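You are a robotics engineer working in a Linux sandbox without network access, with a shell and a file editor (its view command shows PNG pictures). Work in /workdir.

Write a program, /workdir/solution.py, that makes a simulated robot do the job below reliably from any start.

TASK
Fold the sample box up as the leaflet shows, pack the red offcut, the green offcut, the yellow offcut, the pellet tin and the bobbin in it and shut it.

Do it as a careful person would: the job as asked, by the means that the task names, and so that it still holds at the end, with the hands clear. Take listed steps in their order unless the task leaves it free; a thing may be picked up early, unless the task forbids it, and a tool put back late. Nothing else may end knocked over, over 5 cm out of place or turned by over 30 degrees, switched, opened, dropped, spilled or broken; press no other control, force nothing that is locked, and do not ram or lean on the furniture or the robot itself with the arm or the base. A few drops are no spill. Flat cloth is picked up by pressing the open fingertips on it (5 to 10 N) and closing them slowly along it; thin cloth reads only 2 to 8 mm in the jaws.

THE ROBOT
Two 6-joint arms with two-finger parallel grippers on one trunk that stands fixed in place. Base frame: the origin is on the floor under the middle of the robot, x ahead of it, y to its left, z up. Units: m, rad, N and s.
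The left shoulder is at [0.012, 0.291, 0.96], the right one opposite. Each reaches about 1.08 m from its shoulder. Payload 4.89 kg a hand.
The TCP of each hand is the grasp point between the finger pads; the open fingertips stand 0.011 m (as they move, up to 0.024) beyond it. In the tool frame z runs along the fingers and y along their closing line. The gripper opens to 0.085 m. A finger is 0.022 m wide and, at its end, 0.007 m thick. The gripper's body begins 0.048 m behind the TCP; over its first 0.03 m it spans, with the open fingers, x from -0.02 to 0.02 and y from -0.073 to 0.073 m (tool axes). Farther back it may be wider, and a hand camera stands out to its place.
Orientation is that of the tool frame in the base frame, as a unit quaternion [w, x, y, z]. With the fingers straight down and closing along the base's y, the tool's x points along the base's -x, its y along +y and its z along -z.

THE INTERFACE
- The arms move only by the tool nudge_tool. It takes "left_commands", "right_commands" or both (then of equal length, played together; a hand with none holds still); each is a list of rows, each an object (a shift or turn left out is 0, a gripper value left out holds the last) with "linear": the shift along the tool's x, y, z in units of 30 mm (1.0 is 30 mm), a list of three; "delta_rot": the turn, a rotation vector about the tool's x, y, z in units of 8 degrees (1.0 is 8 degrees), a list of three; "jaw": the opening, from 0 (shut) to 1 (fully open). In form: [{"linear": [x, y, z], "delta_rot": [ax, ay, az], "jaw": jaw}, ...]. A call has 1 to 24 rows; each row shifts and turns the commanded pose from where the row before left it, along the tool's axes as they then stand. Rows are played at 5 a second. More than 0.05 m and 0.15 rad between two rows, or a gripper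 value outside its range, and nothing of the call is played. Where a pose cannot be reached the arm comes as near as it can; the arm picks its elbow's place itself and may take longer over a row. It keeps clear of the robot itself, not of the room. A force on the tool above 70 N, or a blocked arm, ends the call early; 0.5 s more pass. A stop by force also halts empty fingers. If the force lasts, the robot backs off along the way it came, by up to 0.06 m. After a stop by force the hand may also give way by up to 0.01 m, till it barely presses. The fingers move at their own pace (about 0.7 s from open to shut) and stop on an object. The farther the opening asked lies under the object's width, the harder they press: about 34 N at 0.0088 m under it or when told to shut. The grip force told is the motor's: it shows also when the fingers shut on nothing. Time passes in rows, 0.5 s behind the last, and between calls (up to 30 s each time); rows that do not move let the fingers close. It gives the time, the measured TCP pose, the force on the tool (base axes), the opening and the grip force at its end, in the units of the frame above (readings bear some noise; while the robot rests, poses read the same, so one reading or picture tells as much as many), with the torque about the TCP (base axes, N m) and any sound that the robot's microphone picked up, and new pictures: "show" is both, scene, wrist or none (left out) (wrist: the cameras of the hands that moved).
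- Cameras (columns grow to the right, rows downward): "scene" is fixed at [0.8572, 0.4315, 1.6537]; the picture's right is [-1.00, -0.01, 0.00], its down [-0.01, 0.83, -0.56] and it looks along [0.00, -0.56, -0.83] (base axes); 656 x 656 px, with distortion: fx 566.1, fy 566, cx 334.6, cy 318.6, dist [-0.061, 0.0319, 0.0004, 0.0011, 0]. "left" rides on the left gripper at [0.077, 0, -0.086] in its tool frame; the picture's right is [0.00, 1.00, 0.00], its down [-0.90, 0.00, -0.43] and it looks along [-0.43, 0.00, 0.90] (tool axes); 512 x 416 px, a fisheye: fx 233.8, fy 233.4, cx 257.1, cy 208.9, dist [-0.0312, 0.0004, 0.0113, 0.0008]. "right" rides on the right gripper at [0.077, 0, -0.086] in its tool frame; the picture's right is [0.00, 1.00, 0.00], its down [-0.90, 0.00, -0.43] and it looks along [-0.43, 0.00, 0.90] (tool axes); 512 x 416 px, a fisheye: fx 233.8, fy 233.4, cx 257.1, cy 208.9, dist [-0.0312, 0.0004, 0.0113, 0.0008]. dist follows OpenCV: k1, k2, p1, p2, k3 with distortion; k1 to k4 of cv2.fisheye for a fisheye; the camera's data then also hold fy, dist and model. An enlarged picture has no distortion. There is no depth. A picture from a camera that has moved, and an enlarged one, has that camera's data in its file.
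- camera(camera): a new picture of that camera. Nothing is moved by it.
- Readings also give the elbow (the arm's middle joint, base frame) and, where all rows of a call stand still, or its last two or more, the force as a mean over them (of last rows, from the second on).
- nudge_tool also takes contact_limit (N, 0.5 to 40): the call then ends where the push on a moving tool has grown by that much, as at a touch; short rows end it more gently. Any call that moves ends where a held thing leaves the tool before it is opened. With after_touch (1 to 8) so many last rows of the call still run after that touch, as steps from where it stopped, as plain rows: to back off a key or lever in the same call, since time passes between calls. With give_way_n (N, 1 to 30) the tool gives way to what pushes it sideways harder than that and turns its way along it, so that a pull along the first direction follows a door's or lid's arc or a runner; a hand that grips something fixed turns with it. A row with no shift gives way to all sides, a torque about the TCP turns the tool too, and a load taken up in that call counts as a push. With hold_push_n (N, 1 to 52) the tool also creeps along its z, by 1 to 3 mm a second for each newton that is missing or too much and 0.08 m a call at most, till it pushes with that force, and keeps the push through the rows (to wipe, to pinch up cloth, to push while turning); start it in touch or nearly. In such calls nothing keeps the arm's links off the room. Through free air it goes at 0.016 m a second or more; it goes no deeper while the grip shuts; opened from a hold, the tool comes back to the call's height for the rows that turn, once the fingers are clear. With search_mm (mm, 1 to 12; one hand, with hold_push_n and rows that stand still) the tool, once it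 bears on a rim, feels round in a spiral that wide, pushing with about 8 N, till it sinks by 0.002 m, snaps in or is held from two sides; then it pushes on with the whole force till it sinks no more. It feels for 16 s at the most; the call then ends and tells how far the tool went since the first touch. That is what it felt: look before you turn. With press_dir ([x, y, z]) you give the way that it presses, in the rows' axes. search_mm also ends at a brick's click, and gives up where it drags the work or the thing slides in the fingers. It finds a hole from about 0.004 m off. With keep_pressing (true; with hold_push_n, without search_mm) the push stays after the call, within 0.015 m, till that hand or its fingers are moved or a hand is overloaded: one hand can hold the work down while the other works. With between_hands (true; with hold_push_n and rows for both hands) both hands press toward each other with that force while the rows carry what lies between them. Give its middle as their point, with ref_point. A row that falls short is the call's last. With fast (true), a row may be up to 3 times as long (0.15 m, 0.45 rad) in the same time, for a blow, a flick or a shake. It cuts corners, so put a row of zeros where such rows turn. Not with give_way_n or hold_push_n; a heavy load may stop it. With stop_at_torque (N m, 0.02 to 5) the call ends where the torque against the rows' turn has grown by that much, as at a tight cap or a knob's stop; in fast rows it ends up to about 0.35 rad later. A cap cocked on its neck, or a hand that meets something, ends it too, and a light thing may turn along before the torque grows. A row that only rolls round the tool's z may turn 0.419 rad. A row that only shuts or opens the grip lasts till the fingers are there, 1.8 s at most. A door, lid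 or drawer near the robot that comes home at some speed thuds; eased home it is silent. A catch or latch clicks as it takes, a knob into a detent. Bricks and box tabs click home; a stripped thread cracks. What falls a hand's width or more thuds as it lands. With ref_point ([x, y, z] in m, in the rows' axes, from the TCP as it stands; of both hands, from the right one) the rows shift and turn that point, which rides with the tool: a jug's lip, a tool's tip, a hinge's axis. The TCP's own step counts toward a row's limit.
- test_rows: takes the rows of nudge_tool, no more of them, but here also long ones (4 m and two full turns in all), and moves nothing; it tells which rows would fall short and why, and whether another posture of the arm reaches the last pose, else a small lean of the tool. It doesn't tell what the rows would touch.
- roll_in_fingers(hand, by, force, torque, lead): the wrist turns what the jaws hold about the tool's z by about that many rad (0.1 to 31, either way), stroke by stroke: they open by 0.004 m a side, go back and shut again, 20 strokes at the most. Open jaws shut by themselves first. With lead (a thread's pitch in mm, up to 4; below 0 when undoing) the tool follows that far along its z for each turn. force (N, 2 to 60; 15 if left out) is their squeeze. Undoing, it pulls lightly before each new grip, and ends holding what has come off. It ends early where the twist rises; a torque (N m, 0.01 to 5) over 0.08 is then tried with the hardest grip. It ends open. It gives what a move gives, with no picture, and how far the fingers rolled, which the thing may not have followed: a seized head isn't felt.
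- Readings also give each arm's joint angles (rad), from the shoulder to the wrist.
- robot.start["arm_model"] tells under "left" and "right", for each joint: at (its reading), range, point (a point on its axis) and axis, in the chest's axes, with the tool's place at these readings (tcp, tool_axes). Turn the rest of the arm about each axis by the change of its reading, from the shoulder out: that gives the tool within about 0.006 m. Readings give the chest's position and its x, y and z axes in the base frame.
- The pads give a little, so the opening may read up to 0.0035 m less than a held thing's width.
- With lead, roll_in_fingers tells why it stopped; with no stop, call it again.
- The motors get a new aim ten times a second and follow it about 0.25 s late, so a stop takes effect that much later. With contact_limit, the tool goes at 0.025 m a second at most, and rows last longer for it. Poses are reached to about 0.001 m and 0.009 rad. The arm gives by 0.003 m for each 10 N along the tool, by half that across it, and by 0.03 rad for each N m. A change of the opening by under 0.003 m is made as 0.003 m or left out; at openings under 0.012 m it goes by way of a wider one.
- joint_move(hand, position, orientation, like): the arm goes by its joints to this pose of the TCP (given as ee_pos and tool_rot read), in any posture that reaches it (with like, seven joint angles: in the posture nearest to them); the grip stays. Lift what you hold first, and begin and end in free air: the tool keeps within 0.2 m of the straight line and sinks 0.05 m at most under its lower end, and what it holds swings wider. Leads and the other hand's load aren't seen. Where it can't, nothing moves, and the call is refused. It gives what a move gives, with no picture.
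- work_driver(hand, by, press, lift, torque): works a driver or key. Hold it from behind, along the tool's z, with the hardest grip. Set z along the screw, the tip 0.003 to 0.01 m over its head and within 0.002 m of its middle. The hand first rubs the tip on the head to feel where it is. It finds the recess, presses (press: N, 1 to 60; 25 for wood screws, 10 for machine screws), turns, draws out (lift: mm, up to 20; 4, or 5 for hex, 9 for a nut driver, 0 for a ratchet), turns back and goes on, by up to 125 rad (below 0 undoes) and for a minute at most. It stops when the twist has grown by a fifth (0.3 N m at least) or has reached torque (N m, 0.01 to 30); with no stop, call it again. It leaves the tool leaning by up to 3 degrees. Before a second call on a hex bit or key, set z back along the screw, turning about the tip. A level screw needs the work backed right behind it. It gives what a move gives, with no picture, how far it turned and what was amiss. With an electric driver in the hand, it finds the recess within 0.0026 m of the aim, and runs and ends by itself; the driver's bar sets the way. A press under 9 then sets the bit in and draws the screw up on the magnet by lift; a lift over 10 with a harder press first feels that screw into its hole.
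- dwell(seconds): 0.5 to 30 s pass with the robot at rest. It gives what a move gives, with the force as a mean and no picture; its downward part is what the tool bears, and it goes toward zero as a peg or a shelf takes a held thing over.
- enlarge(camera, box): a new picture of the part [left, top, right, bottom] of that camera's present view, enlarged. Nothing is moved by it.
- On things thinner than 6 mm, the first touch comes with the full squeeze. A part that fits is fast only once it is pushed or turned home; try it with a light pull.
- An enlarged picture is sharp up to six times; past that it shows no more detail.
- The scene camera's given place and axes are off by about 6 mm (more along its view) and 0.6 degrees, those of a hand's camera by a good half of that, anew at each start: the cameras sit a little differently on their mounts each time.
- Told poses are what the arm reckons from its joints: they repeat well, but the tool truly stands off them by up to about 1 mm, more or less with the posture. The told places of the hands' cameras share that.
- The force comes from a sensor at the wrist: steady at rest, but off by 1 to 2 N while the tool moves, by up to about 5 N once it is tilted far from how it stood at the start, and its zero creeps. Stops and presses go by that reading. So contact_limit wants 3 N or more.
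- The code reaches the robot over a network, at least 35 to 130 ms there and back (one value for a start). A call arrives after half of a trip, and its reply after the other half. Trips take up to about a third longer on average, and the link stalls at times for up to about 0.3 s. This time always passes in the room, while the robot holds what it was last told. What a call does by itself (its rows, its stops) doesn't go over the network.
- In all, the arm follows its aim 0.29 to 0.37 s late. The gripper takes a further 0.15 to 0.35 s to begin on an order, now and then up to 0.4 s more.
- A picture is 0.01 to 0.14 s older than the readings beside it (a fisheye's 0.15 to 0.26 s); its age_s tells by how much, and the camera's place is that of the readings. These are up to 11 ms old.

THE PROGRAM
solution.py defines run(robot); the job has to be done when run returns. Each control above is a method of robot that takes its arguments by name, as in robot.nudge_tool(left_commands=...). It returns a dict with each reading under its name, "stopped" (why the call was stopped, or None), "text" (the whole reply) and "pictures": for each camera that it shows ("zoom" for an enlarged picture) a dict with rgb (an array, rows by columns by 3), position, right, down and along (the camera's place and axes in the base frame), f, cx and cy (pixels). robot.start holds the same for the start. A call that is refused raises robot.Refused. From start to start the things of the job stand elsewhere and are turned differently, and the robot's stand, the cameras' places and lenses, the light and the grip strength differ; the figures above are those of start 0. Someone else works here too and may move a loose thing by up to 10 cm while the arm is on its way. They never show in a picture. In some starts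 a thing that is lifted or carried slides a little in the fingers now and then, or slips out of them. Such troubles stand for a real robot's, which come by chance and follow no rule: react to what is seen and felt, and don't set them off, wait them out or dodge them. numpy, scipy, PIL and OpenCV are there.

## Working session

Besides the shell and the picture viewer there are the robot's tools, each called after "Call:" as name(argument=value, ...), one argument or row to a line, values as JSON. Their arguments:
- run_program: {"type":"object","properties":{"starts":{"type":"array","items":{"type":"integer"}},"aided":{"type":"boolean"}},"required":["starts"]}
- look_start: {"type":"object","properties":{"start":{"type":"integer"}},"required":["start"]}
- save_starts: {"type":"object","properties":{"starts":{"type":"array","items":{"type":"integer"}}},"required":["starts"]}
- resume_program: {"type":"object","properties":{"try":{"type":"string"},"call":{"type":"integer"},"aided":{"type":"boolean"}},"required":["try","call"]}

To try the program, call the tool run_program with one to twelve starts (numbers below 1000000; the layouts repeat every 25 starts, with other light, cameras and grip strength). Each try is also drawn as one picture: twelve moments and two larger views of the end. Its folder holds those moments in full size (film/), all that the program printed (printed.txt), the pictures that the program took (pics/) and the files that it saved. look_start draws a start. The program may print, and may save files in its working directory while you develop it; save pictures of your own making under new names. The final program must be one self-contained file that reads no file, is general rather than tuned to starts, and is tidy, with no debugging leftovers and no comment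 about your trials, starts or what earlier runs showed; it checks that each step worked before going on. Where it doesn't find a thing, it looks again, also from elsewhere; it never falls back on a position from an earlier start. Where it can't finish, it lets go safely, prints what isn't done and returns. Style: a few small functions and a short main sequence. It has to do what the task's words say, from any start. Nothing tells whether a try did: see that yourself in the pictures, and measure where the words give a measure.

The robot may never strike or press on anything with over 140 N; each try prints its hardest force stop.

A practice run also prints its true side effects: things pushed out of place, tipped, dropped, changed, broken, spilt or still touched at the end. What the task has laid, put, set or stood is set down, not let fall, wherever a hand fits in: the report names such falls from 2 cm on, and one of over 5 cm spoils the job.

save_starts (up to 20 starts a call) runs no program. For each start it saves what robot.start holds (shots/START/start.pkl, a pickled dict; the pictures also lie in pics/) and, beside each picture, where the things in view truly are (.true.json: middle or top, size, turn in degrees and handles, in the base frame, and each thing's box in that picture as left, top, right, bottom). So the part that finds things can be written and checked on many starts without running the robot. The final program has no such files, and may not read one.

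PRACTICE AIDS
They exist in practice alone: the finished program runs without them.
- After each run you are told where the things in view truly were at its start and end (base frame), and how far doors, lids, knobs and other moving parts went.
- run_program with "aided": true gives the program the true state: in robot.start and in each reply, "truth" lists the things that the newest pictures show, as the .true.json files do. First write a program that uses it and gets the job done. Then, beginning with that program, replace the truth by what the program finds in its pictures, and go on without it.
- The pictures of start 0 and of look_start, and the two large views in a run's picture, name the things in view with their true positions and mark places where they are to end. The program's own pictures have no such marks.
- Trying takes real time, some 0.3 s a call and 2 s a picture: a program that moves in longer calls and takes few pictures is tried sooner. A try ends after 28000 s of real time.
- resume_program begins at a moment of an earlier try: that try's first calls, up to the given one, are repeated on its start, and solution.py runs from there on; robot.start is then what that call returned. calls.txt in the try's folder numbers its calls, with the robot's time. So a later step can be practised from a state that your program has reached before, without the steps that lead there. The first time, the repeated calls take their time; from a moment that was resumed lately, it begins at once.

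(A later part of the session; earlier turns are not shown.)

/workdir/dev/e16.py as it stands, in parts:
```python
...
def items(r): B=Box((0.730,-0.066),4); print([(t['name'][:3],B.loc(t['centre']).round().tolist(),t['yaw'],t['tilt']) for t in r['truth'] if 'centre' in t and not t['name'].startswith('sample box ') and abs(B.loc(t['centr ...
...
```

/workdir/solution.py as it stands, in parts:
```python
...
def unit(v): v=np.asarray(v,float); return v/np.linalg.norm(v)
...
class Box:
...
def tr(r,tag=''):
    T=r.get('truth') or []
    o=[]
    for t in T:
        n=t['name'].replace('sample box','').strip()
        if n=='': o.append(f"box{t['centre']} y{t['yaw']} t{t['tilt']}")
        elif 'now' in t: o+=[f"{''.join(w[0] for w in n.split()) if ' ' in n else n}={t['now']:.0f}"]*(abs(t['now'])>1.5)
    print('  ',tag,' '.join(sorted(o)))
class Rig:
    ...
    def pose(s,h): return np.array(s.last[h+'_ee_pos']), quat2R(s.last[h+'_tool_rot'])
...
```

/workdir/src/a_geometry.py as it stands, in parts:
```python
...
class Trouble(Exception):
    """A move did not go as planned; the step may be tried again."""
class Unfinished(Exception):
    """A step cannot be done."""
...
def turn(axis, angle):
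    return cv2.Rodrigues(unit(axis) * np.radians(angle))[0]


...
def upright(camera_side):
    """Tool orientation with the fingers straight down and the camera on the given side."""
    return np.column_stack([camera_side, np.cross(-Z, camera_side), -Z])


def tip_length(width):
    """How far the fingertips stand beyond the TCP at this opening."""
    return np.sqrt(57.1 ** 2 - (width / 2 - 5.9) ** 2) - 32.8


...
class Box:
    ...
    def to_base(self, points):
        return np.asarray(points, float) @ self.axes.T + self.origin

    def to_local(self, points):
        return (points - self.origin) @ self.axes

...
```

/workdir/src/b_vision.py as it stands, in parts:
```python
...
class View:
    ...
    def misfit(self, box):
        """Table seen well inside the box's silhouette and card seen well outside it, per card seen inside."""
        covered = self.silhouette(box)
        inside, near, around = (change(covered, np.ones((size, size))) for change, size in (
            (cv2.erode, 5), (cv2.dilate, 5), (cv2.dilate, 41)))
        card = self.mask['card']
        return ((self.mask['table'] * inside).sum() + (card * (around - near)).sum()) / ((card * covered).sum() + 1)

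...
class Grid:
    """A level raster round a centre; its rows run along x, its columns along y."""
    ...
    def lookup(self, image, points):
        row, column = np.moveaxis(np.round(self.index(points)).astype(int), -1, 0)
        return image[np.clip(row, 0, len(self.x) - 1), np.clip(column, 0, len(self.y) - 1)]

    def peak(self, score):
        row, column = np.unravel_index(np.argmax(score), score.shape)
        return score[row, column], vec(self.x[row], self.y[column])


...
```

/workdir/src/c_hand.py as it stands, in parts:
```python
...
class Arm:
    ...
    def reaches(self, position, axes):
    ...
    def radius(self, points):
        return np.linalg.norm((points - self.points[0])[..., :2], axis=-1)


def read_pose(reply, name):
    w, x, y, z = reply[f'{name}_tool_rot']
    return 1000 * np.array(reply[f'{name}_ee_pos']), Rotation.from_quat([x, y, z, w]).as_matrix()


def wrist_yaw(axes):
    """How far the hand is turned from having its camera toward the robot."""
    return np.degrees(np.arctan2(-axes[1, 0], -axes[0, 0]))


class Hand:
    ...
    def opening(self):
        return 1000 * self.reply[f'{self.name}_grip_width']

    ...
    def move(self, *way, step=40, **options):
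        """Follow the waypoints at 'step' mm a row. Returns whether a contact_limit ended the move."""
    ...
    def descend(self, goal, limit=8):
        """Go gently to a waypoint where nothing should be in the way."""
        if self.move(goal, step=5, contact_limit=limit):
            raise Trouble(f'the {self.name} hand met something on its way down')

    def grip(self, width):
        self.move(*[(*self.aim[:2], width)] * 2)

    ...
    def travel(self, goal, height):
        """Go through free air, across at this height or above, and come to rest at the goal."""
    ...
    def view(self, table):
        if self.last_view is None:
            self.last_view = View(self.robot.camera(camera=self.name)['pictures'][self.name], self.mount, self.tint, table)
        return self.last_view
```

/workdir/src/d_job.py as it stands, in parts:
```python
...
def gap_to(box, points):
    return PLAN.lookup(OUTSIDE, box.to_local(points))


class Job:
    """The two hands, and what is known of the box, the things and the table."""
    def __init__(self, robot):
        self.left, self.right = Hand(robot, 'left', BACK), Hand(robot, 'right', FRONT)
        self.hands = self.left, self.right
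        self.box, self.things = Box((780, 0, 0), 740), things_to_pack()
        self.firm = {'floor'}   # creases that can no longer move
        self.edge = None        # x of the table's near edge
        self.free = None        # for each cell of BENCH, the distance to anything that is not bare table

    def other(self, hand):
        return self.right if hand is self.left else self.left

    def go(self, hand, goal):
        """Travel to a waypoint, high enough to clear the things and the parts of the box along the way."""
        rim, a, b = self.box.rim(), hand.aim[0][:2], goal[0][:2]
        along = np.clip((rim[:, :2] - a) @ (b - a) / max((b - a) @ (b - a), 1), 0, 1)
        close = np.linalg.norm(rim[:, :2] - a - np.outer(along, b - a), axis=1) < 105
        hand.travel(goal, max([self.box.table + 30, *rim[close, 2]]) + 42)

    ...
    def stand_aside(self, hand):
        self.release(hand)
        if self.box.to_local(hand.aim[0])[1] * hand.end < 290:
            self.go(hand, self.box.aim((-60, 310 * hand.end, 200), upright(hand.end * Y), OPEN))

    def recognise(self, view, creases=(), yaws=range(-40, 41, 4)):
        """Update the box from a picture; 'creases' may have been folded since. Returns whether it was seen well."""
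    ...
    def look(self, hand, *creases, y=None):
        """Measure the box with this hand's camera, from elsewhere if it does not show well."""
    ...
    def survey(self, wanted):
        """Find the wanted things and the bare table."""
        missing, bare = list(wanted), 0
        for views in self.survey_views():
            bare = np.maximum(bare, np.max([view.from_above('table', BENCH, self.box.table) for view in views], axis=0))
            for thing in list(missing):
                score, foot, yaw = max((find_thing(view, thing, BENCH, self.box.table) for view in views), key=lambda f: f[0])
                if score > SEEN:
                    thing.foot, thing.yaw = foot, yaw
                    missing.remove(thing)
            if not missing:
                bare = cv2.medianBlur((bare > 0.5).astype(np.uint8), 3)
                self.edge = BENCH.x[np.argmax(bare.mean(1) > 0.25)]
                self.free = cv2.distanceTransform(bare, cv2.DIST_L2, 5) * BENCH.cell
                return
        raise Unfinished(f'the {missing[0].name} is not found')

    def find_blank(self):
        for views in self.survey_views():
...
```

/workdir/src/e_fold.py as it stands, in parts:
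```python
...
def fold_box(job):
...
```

View /workdir/pics/sheet.png

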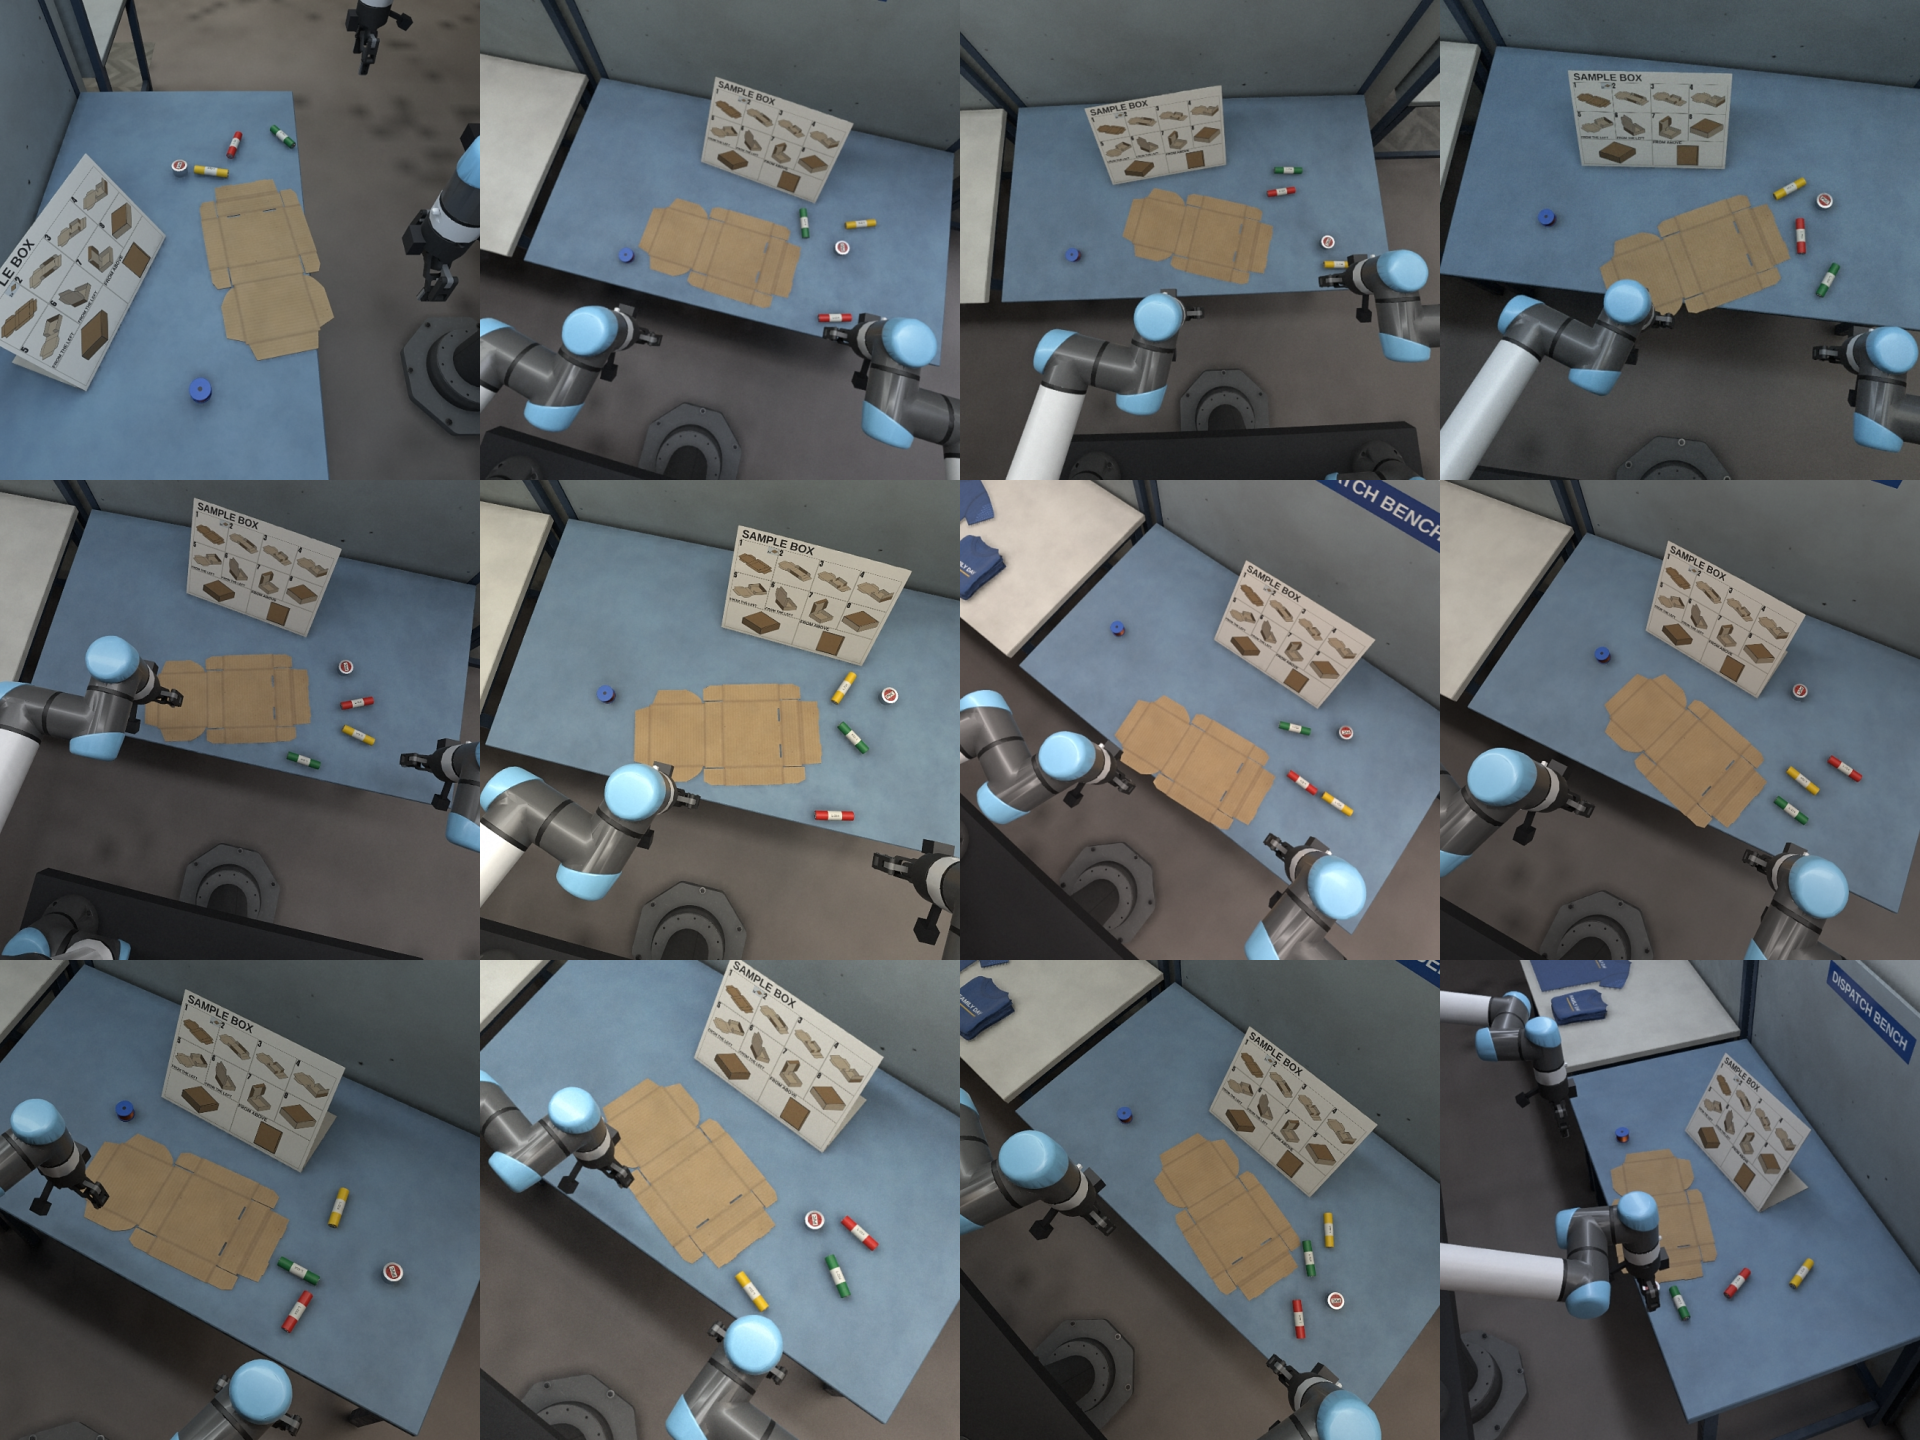

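```bash
cd /workdir; cat > src/f_pack.py <<'E'
# ---------------------------------------------------------------- packing

class Grasp:
    """A way to hold a thing: the jaws close square to the heading, the hand leans along it and rolls round it."""

    def __init__(self, thing, heading, lean, roll, gap):
        self.thing, self.heading, self.lean, self.roll, self.opening = thing, heading, lean, roll, thing.width + gap
        self.axes = turn(Z, heading) @ turn(X, roll) @ turn(Y, -lean) @ upright(-X)
        spare = thing.height / 2 - 1.5 - abs(self.axes[2, :2]) @ (11, self.opening / 2 + 7)
        self.depth = min(7 if thing.lying else 4, spare / -self.axes[2, 2])

    def at(self, foot, width, back=0, axes=None):
        """Waypoint for holding the thing when it stands at 'foot', or so far back from there."""
        axes = self.axes if axes is None else axes
        return foot + Z * self.thing.height / 2 + axes[:, 2] * (self.depth - tip_length(self.thing.width) - back), axes, width

    def clearance(self, job, points, radii):
        """The least gap between the hand, taken as a few balls, and these balls, the table or the leaflet."""
        half, tip = self.opening / 2, tip_length(self.opening)
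        balls = vec((0, 0, -90, 42), (0, 0, -150, 45), (77, 0, -86, 24), *[
            (x, sign * y, tip - z, radius) for sign in (-1, 1) for x, y, z, radius in (
                (-7, half + 4, 5, 5), (7, half + 4, 5, 5), (0, half + 7, 28, 11), (0, half / 2 + 33, 64, 19))])
        middles = self.at(self.thing.foot, 0)[0] + balls[:, :3] @ self.axes.T
        gaps = np.minimum((np.linalg.norm(middles[:, None] - points, axis=2) - radii).min(1), BENCH.lookup(job.leaflet, middles))
        return min((gaps - balls[:, 3]).min(), middles[2, 2] - balls[2, 3] - job.box.table)


def choose_grasp(job, hand, thing):
    """The most upright grasp that the arm reaches and that keeps the hand clear of everything else."""
    others = [(point + Z * other.height / 2, other.width / 2) for other in job.things if other is not thing
              for point in other.spine()]
    points, radii = map(np.array, zip(*others, *[(point, 2) for point in job.box.rim()]))
    if thing.lying:
        turns = [(thing.yaw + half + skew, skew) for half in (0, 180) for skew in (0, -20, 20, -40, 40)]
    else:
        turns = [(job.box.pose[2] + heading, 0) for heading in range(0, 360, 15)]
    options = []
    for (heading, skew), lean, roll, gap in product(
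            turns, range(-56, 57, 8), (0, -9, 9, -18, 18) if thing.lying else (0,), (20, 10)):
        grasp = Grasp(thing, heading, lean, roll, gap + 0.8 * abs(skew))
        if grasp.depth > 1.5 and hand.arm.radius(thing.foot - 260 * grasp.axes[:, 2]) < REACH + 35:
            options.append((abs(lean) + 0.7 * abs(roll) + 2 * abs(skew) + 0.05 * abs(wrist_yaw(grasp.axes)) - 0.8 * gap
                            + 5 * max(10 - grasp.clearance(job, points, radii), 0), grasp))
    for _, grasp in sorted(options, key=lambda option: option[0]):
        if all(hand.arm.reaches(*grasp.at(thing.foot + 6 * X, 0, back)[:2]) for back in (0, 90)):
            return grasp
    raise Unfinished(f'the {thing.name} is out of reach')


def carrier(job, thing):
    return min(job.hands, key=lambda hand: hand.arm.radius(thing.foot) + 60 * (hand is job.left))


def in_box(job, point):
    return max(abs(job.box.to_local(point)[:2]) - (88, 78)) < 0


def locate(job, hand, thing):
    """Measure the thing from where the hand is. Returns whether it was seen."""
    ground = job.box.table + CARD * in_box(job, thing.foot)
    score, foot, yaw = find_thing(hand.view(job.box.table), thing, Grid(thing.foot[:2], (150, 150), 2), ground)
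    if score > SEEN:
        thing.foot, thing.yaw = foot, yaw
    return score > SEEN


def approach(job, thing):
    """Bring a hand over the thing, following it if it has been moved. Returns the hand and its grasp."""
    for _ in range(4):
        hand, expected = carrier(job, thing), thing.foot
        job.stand_aside(job.other(hand))
        job.go(hand, choose_grasp(job, hand, thing).at(thing.foot, OPEN, back=90))
        if not locate(job, hand, thing):
            job.survey([thing])
        elif np.linalg.norm(thing.foot - expected) < 20:
            return hand, choose_grasp(job, hand, thing)
    raise Trouble(f'the {thing.name} is not where it was seen')


def holds(hand, thing):
    return abs(hand.opening() - thing.width) < 4


def pick(job, thing):
    hand, grasp = approach(job, thing)
    job.go(hand, grasp.at(thing.foot, grasp.opening, back=50))
    hand.descend(grasp.at(thing.foot, grasp.opening))
    hand.grip(0)
    if not holds(hand, thing):
        hand.grip(max(grasp.opening, hand.opening() + 8))
        raise Trouble(f'the {thing.name} is not in the fingers')
    hand.load, thing.packed = grasp, False
    hand.move((hand.aim[0] + 25 * unit(Z - grasp.axes[:, 2]), *hand.aim[1:]), step=12)
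    return hand


def set_down(job, hand, foot, axes):
    """Lower the held thing until it stands, let go and draw back."""
    grasp, thing = hand.load, hand.load.thing
    job.go(hand, grasp.at(foot + 36 * Z, 0, axes=axes))
    if not holds(hand, thing):
        raise Trouble(f'the {thing.name} has slipped out')
    hand.move(grasp.at(foot - 2 * Z, 0, axes=axes), step=4, contact_limit=4)
    if hand.pose()[0][2] > grasp.at(foot + 12 * Z, 0, axes=axes)[0][2]:
        raise Trouble(f'the {thing.name} meets something on its way down')
    hand.load, thing.foot, thing.yaw = None, foot, wrist_yaw(axes)
    hand.grip(thing.width + 9)
    hand.move(grasp.at(foot + 30 * Z, thing.width + 9, back=20, axes=axes), step=15)


def put_back(job, hand):
    """Return a held thing to a free place; if it has been dropped, it will be looked for."""
    grasp = hand.load
    if holds(hand, grasp.thing):
        set_down(job, hand, free_spot(job, hand, grasp.thing, job.box), grasp.axes)
    hand.load = None


def free_spot(job, hand, thing, goal):
    """The nearest place on the bare table that is in easy reach and clear of the box, also once that is at its goal."""
    spots, size = BENCH.points(job.box.table), 55 if thing.lying else 30
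    others = np.vstack([other.spine() for other in job.things if other is not thing])
    room = np.min([job.free + 10, gap_to(goal, spots) - 15, gap_to(job.box, spots),
                   np.linalg.norm(spots[:, :, None] - others, axis=3).min(2) - 25], axis=0)
    cost = (np.linalg.norm(spots - thing.foot, axis=2) + 50 * np.maximum(size + 20 - room, 0)
            + 20 * np.maximum(abs(hand.arm.radius(spots) - 700) - (REACH - 730), 0))
    return vec(*BENCH.peak(-cost)[1], job.box.table)


def put_aside(job, thing, goal):
    hand = pick(job, thing)
    set_down(job, hand, free_spot(job, hand, thing, goal), hand.load.axes)


def well_packed(job, thing):
    """Whether the thing lies near its place, clear of the strips along the walls where wings and flap come down."""
    spine = job.box.to_local(thing.spine())[:, :2]
    inside = (spine.min(0) - thing.width / 2 > (-83, -63)).all() and (spine.max(0) + thing.width / 2 < (82, 72)).all()
    return inside and np.linalg.norm(job.box.to_local(thing.foot) - thing.slot) < 12


def pack(job, thing):
    """Set a thing in its place in the box. One that only a slanting hand reaches is first brought nearer."""
    hand = pick(job, thing)
    if abs(hand.load.lean) > 10:
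        put_back(job, hand)
        hand = pick(job, thing)
    axes = turn(Y, -hand.load.lean) @ upright(-X)
    job.go(hand, job.box.aim((-20, 0, 110), axes))
    if not job.recognise(hand.view(job.box.table)):
        raise Trouble('the box is not seen well')
    set_down(job, hand, job.box.to_base(thing.slot), job.box.axes @ axes)
    job.go(hand, job.box.aim((thing.slot[0], thing.slot[1], 120), upright(-X), OPEN))
    job.recognise(hand.view(job.box.table))
    if not (locate(job, hand, thing) and well_packed(job, thing)):
        raise Trouble(f'the {thing.name} does not lie in its place')
    thing.packed = True


def pack_things(job):
    for thing in job.things:
        attempt(job, f'packing the {thing.name}', pack, thing, tries=5)


E
cat > src/g_shut.py <<'E'
# ---------------------------------------------------------------- shutting

def on_lid(angle, out, off):
    """A point 'out' from the lid's crease and 'off' its outer face, when it has swung so far from lying flat."""
    wall = turn(X, min(angle, 90))
    return PANELS['back wall'].hinge + wall @ (49 * Y) + turn(X, angle) @ vec(0, out, -CARD / 2 - off)


def swing_lid(job):
    """Push the lid over with one open finger, until the other one stands behind the top of the back wall."""
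    def finger(tip, tilt, across):
        return job.box.aim(tip, turn(X, -tilt) @ upright(-X), OPEN, across)

    hand, start = job.left, job.box.angles['back wall']
    behind = on_lid(start, 154, 0) + (0, 14, -18)
    job.go(hand, finger(behind + 15 * Y, 30, -49.5))
    hand.move(*[finger(on_lid(a, np.interp(a, (90, 150), (137, 80)), np.interp(a, (30, 60, 90), (10, 0, -3))), 30, -49.5)
                for a in np.arange(start, 151, 4)], step=16)
    hand.move(backing(job, 25), step=6)


def backing(job, slope):
    """The left fingers: one behind the top of the back wall, the other holding the lid at this slope."""
    return job.box.aim((0, 83, 44), turn(X, -slope - 5) @ upright(-X), OPEN, OPEN / 2)


def shut(job):
    job.stand_aside(job.right)
    job.look(job.left, 'back wall', y=130)
    swing_lid(job)


E
cat > src/h_main.py <<'E'
# ---------------------------------------------------------------- the job

def run(robot):
    job = Job(robot)
    try:
        attempt(job, 'finding the box and the things', get_ready)
        attempt(job, 'making room', make_room)
        fold_box(job)
        pack_things(job)
        attempt(job, 'shutting the lid', shut)
    except Unfinished as reason:
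        print(f'Not done: {reason}.')
E
python3 - <<'E'
import re
p='/workdir/src/d_job.py'; s=open(p).read()
s=s.replace("""        self.free = None        # for each cell of BENCH, the distance to anything that is not bare table
""","""        self.free = None        # for each cell of BENCH, the distance to anything that is not bare table
        self.leaflet = None     # and the distance to the leaflet
""")
s=s.replace("hand.travel(goal, max([self.box.table + 30, *rim[close, 2]]) + 42)","hand.travel(goal, max([self.box.table + 30, *rim[close, 2]]) + (42 if hand.load is None else 54))")
s=s.replace("""                self.free = cv2.distanceTransform(bare, cv2.DIST_L2, 5) * BENCH.cell
""","""                self.free = cv2.distanceTransform(bare, cv2.DIST_L2, 5) * BENCH.cell
                covered = (1 - bare) * (BENCH.x[:, None] > self.edge + 100) * (gap_to(self.box, BENCH.points(0)) > 10)
                large = cv2.morphologyEx(covered.astype(np.uint8), cv2.MORPH_OPEN, np.ones((21, 21)))
                self.leaflet = cv2.distanceTransform(1 - large, cv2.DIST_L2, 5) * BENCH.cell
""")
open(p,'w').write(s)
E
cat > dev/harness.py <<'E'


# ======================= DEV HARNESS
import pickle, base64, zlib, time, traceback
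np.set_printoptions(suppress=True, precision=1, linewidth=200)
PIV={'left side':(-91.3,0),'right side':(91.3,0),'front wall':(0,-81.5),'back wall':(0,81.5),'lid':(0,130.5),'lid flap':(0,283.5),'left lid wing':(-86.8,207.2),'right lid wing':(86.8,207.2),'wall top':(0,-130.4),'inner wall':(0,-137.5)}
def true_pose(truth):
    T={t['name'].replace('sample box','').strip():t for t in truth}
    if '' not in T: return None
    b=T['']; a=[(0,0)]; w=[b['centre'][:2]]
    for n,v in PIV.items():
        if n in T and abs(T[n]['pivot'][2]-0.7415)<0.0011: a.append(v); w.append(T[n]['pivot'][:2])
    a=np.array(a)/1000; w=np.array(w); za=(a-a.mean(0))@[1,1j]; zw=(w-w.mean(0))@[1,1j]
    num=np.sum(zw*np.conj(za))+0.004*np.exp(1j*np.radians(b['yaw'])); yaw=np.angle(num)
    c=w.mean(0)@[1,1j]-(a.mean(0)@[1,1j])*np.exp(1j*yaw)
    return vec(1000*c.real,1000*c.imag,np.degrees(yaw))
def myname(n):
    n=n.replace('sample box ','').replace('left','near').replace('right','far').replace('lid wing','wing').replace('lid flap','flap'); return n
def short(n): return ''.join(w[0] for w in n.split()) if ' ' in n else n
class Proxy:
    def __init__(s,robot): s._r=robot; s.start=robot.start; s.Refused=robot.Refused; s.n=DEV.get('call',0); s.truth=None; s.t=robot.start.get('time',0); s.log=[]; s.fmax=0
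    def __getattr__(s,k):
        f=getattr(s._r,k)
        def g(**kw):
            r=f(**kw); s.n+=1; s.t=r.get('time',s.t)
            if k=='camera': s.truth=r.get('truth'); s.log.append((s.n,kw['camera'],s.truth))
            if k=='nudge_tool':
                for h in ('left','right'):
                    if h+'_commands' in kw and DEV.get('verbose'):
                        print(f'    [{s.n}] {h[0]} {len(kw[h+"_commands"])}r tip',JOB.box.to_local(read_pose(r,h)[0]+read_pose(r,h)[1][:,2]*tip_length(1000*r[h+'_grip_width'])),'w %.1f'%(1000*r[h+'_grip_width']),'F',np.array(r[h+'_ft_force'])@JOB.box.axes)
                if r['stopped']: print(f'    [{s.n}] stop:',r['stopped'][:150])
                for l in r['text'].splitlines():
                    if any(w in l for w in ('heard','short by')): print(f'    [{s.n}] >>',l[:160])
            return r
        return g
def angles_true(truth): return {myname(t['name']):t['now'] for t in truth or [] if 'now' in t}
_rec=Job.recognise
def rec(self,view,creases=(),**kw):
    t0=time.process_time(); ok=_rec(self,view,creases,**kw); P=self.left.robot
    cam=[h.name for h in self.hands if h.last_view is view]; tr=[l for l in P.log if [l[1]]==cam][-1]
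    tp=true_pose(tr[2]) if tr[2] else None; ta=angles_true(tr[2])
    print(f'  [{tr[0]}] look {cam[0][0]}',ok,self.box.pose,'err',None if tp is None else self.box.pose-tp,'mis %.3f'%view.misfit(self.box),LASTFIT,
          ' '.join(f"{short(n)}={a:.0f}"+(f"/{ta[n]:.0f}" if n in ta else '') for n,a in self.box.angles.items() if n in creases or (n not in self.firm and (a or abs(ta.get(n,0))>3))),'%.1fs'%(time.process_time()-t0))
    VIEWS.append((tr[0],cam[0],view.mount.copy(),view.tint,self.box.pose,self.box.table,self.box.angles,creases,tr[2]))
    return ok
Job.recognise=rec; VIEWS=[]; LASTFIT=None
_fit=fit_box
def fit_box(*a,**k):
    global LASTFIT
    r=_fit(*a,**k); LASTFIT=(int(r[1]),round(float(r[2]),2)); return r
_find=find_thing
def find_thing(view,thing,grid,ground,*a):
    r=_find(view,thing,grid,ground,*a); P=JOB.left.robot
    T=[t for l in P.log[-2:] for t in l[2] or [] if t['name']==thing.name]
    print('   ',thing.name,'%.2f'%r[0],r[1],'%.0f'%r[2],*(['err',r[1][:2]-1000*np.array(T[-1]['centre'][:2]),'%.0f'%((r[2]-T[-1]['yaw']+90)%180-90) if thing.lying else ''] if T and r[1] is not None else []))
    return r
_cg=choose_grasp
def choose_grasp(job,hand,thing):
    t0=time.process_time(); g=_cg(job,hand,thing); print('    grasp',hand.name,'head %.0f lean %d roll %d open %.0f depth %.1f'%(g.heading,g.lean,g.roll,g.opening,g.depth),'%.1fs'%(time.process_time()-t0)); return g
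class Done(BaseException): pass
_attempt=attempt; STEP=0; DEPTH=0
def snapshot(job):
    def hs(h): return {k:v for k,v in vars(h).items() if k not in('robot','arm','reply','last_view','load')}|{'arm':vars(h.arm),'reply':{k:v for k,v in h.reply.items() if k not in('pictures','truth')}}
    return {'hands':[hs(h) for h in job.hands],'box':(job.box.pose,job.box.table,job.box.angles),'things':[vars(t) for t in job.things],
            'rest':{k:(v.astype(np.float16) if isinstance(v,np.ndarray) and v.size>1000 else v) for k,v in vars(job).items() if k not in('left','right','hands','box','things')},'call':job.left.robot.n}
def restore(job,S):
    for h,d in zip(job.hands,S['hands']):
        vars(h.arm).update(d.pop('arm')); vars(h).update(d)
    job.box=Box(*S['box'])
    for t,d in zip(job.things,S['things']): vars(t).update({k:v for k,v in d.items() if k!='slot'})
    vars(job).update({k:(v.astype(np.float32) if isinstance(v,np.ndarray) and v.size>1000 else v) for k,v in S['rest'].items()})
def attempt(job,what,action,*a,**k):
    global STEP,DEPTH,JOB
    if DEPTH: return _attempt(job,what,action,*a,**k)
    JOB=job; STEP+=1
    if STEP==1 and 'state' in DEV: restore(job,STATE)
    if STEP<DEV.get('first',0): return
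    P=job.left.robot
    pickle.dump(snapshot(job),open(f'state{STEP:02d}.pkl','wb'))
    if STEP>DEV.get('last',99): raise Done
    print(f'== step {STEP} {what} call {P.n} t={P.t:.0f} wall={time.time()-T0:.0f}')
    DEPTH=1
    try: return _attempt(job,what,action,*a,**({'tries':DEV['tries']} if 'tries' in DEV else k))
    finally: DEPTH=0
_run=run
def run(robot):
    global STATE,T0
    T0=time.time(); P=Proxy(robot)
    if 'state' in DEV:
        STATE=pickle.loads(zlib.decompress(base64.b64decode(DEV['state']))); P.start={**STATE['hands'][0]['reply'],**DEV['start'],**{k:v for k,v in robot.start.items() if k!='arm_model'}}; P.n=STATE['call']
    try: _run(P)
    except Done: pass
    except Exception: traceback.print_exc(); print(traceback.format_exc())
    finally:
        pickle.dump({'views':VIEWS,'log':P.log},open('views.pkl','wb'))
        pickle.dump(snapshot(JOB),open('state_end.pkl','wb'))
        print('end t=%.0f wall=%.0f calls %d'%(P.t,time.time()-T0,P.n),'mounts',*[h.mount for h in JOB.hands],'table %.1f'%JOB.box.table,'edge',JOB.edge)
E
cat > dev/build.py <<'E'
"""build.py final | build.py [key=value ...] [from=RUN:STEP] [extra=file]"""
import sys,glob,pickle,zlib,base64
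src=''.join(open(f).read() for f in sorted(glob.glob('/workdir/src/*.py')))
if sys.argv[1:]==['final']: open('/workdir/solution.py','w').write(src); print('final',src.count('\n'),'lines'); sys.exit()
DEV={}; extra=''
for a in sys.argv[1:]:
    k,v=a.split('=')
    if k=='from':
        r,st=v.split(':'); d=glob.glob(f'/workdir/runs/{int(r):03d}_*')[0]; f=glob.glob(f'{d}/**/state{int(st):02d}.pkl',recursive=True)[0]
        raw=open(f,'rb').read(); DEV['state']=base64.b64encode(zlib.compress(raw)).decode(); DEV['first']=int(st)
        S=pickle.load(open('/workdir/shots/0/start.pkl','rb')); DEV['start']={k:S[k] for k in('arm_model','chest position','chest axes')}
        print('resume',d.split('/')[-1],'call',pickle.loads(raw)['call'])
    elif k=='extra': extra=open('/workdir/dev/'+v).read()
    else: DEV[k]=eval(v)
open('/workdir/solution.py','w').write(src+'\n'+extra+f'\nDEV={DEV!r}\n'+open('/workdir/dev/harness.py').read())
compile(open('/workdir/solution.py').read(),'s','exec')
E
python3 dev/build.py last=1 tries=1; head -5 runs/054_start6/calls.txt; tail -3 runs/054_start6/calls.txt
```

```text
1 2.7 s nudge_tool
2 4.0 s nudge_tool
3 7.4 s nudge_tool
4 9.8 s nudge_tool
5 13.9 s nudge_tool
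325 478.9 s camera
326 479.0 s camera
327 479.1 s camera
```

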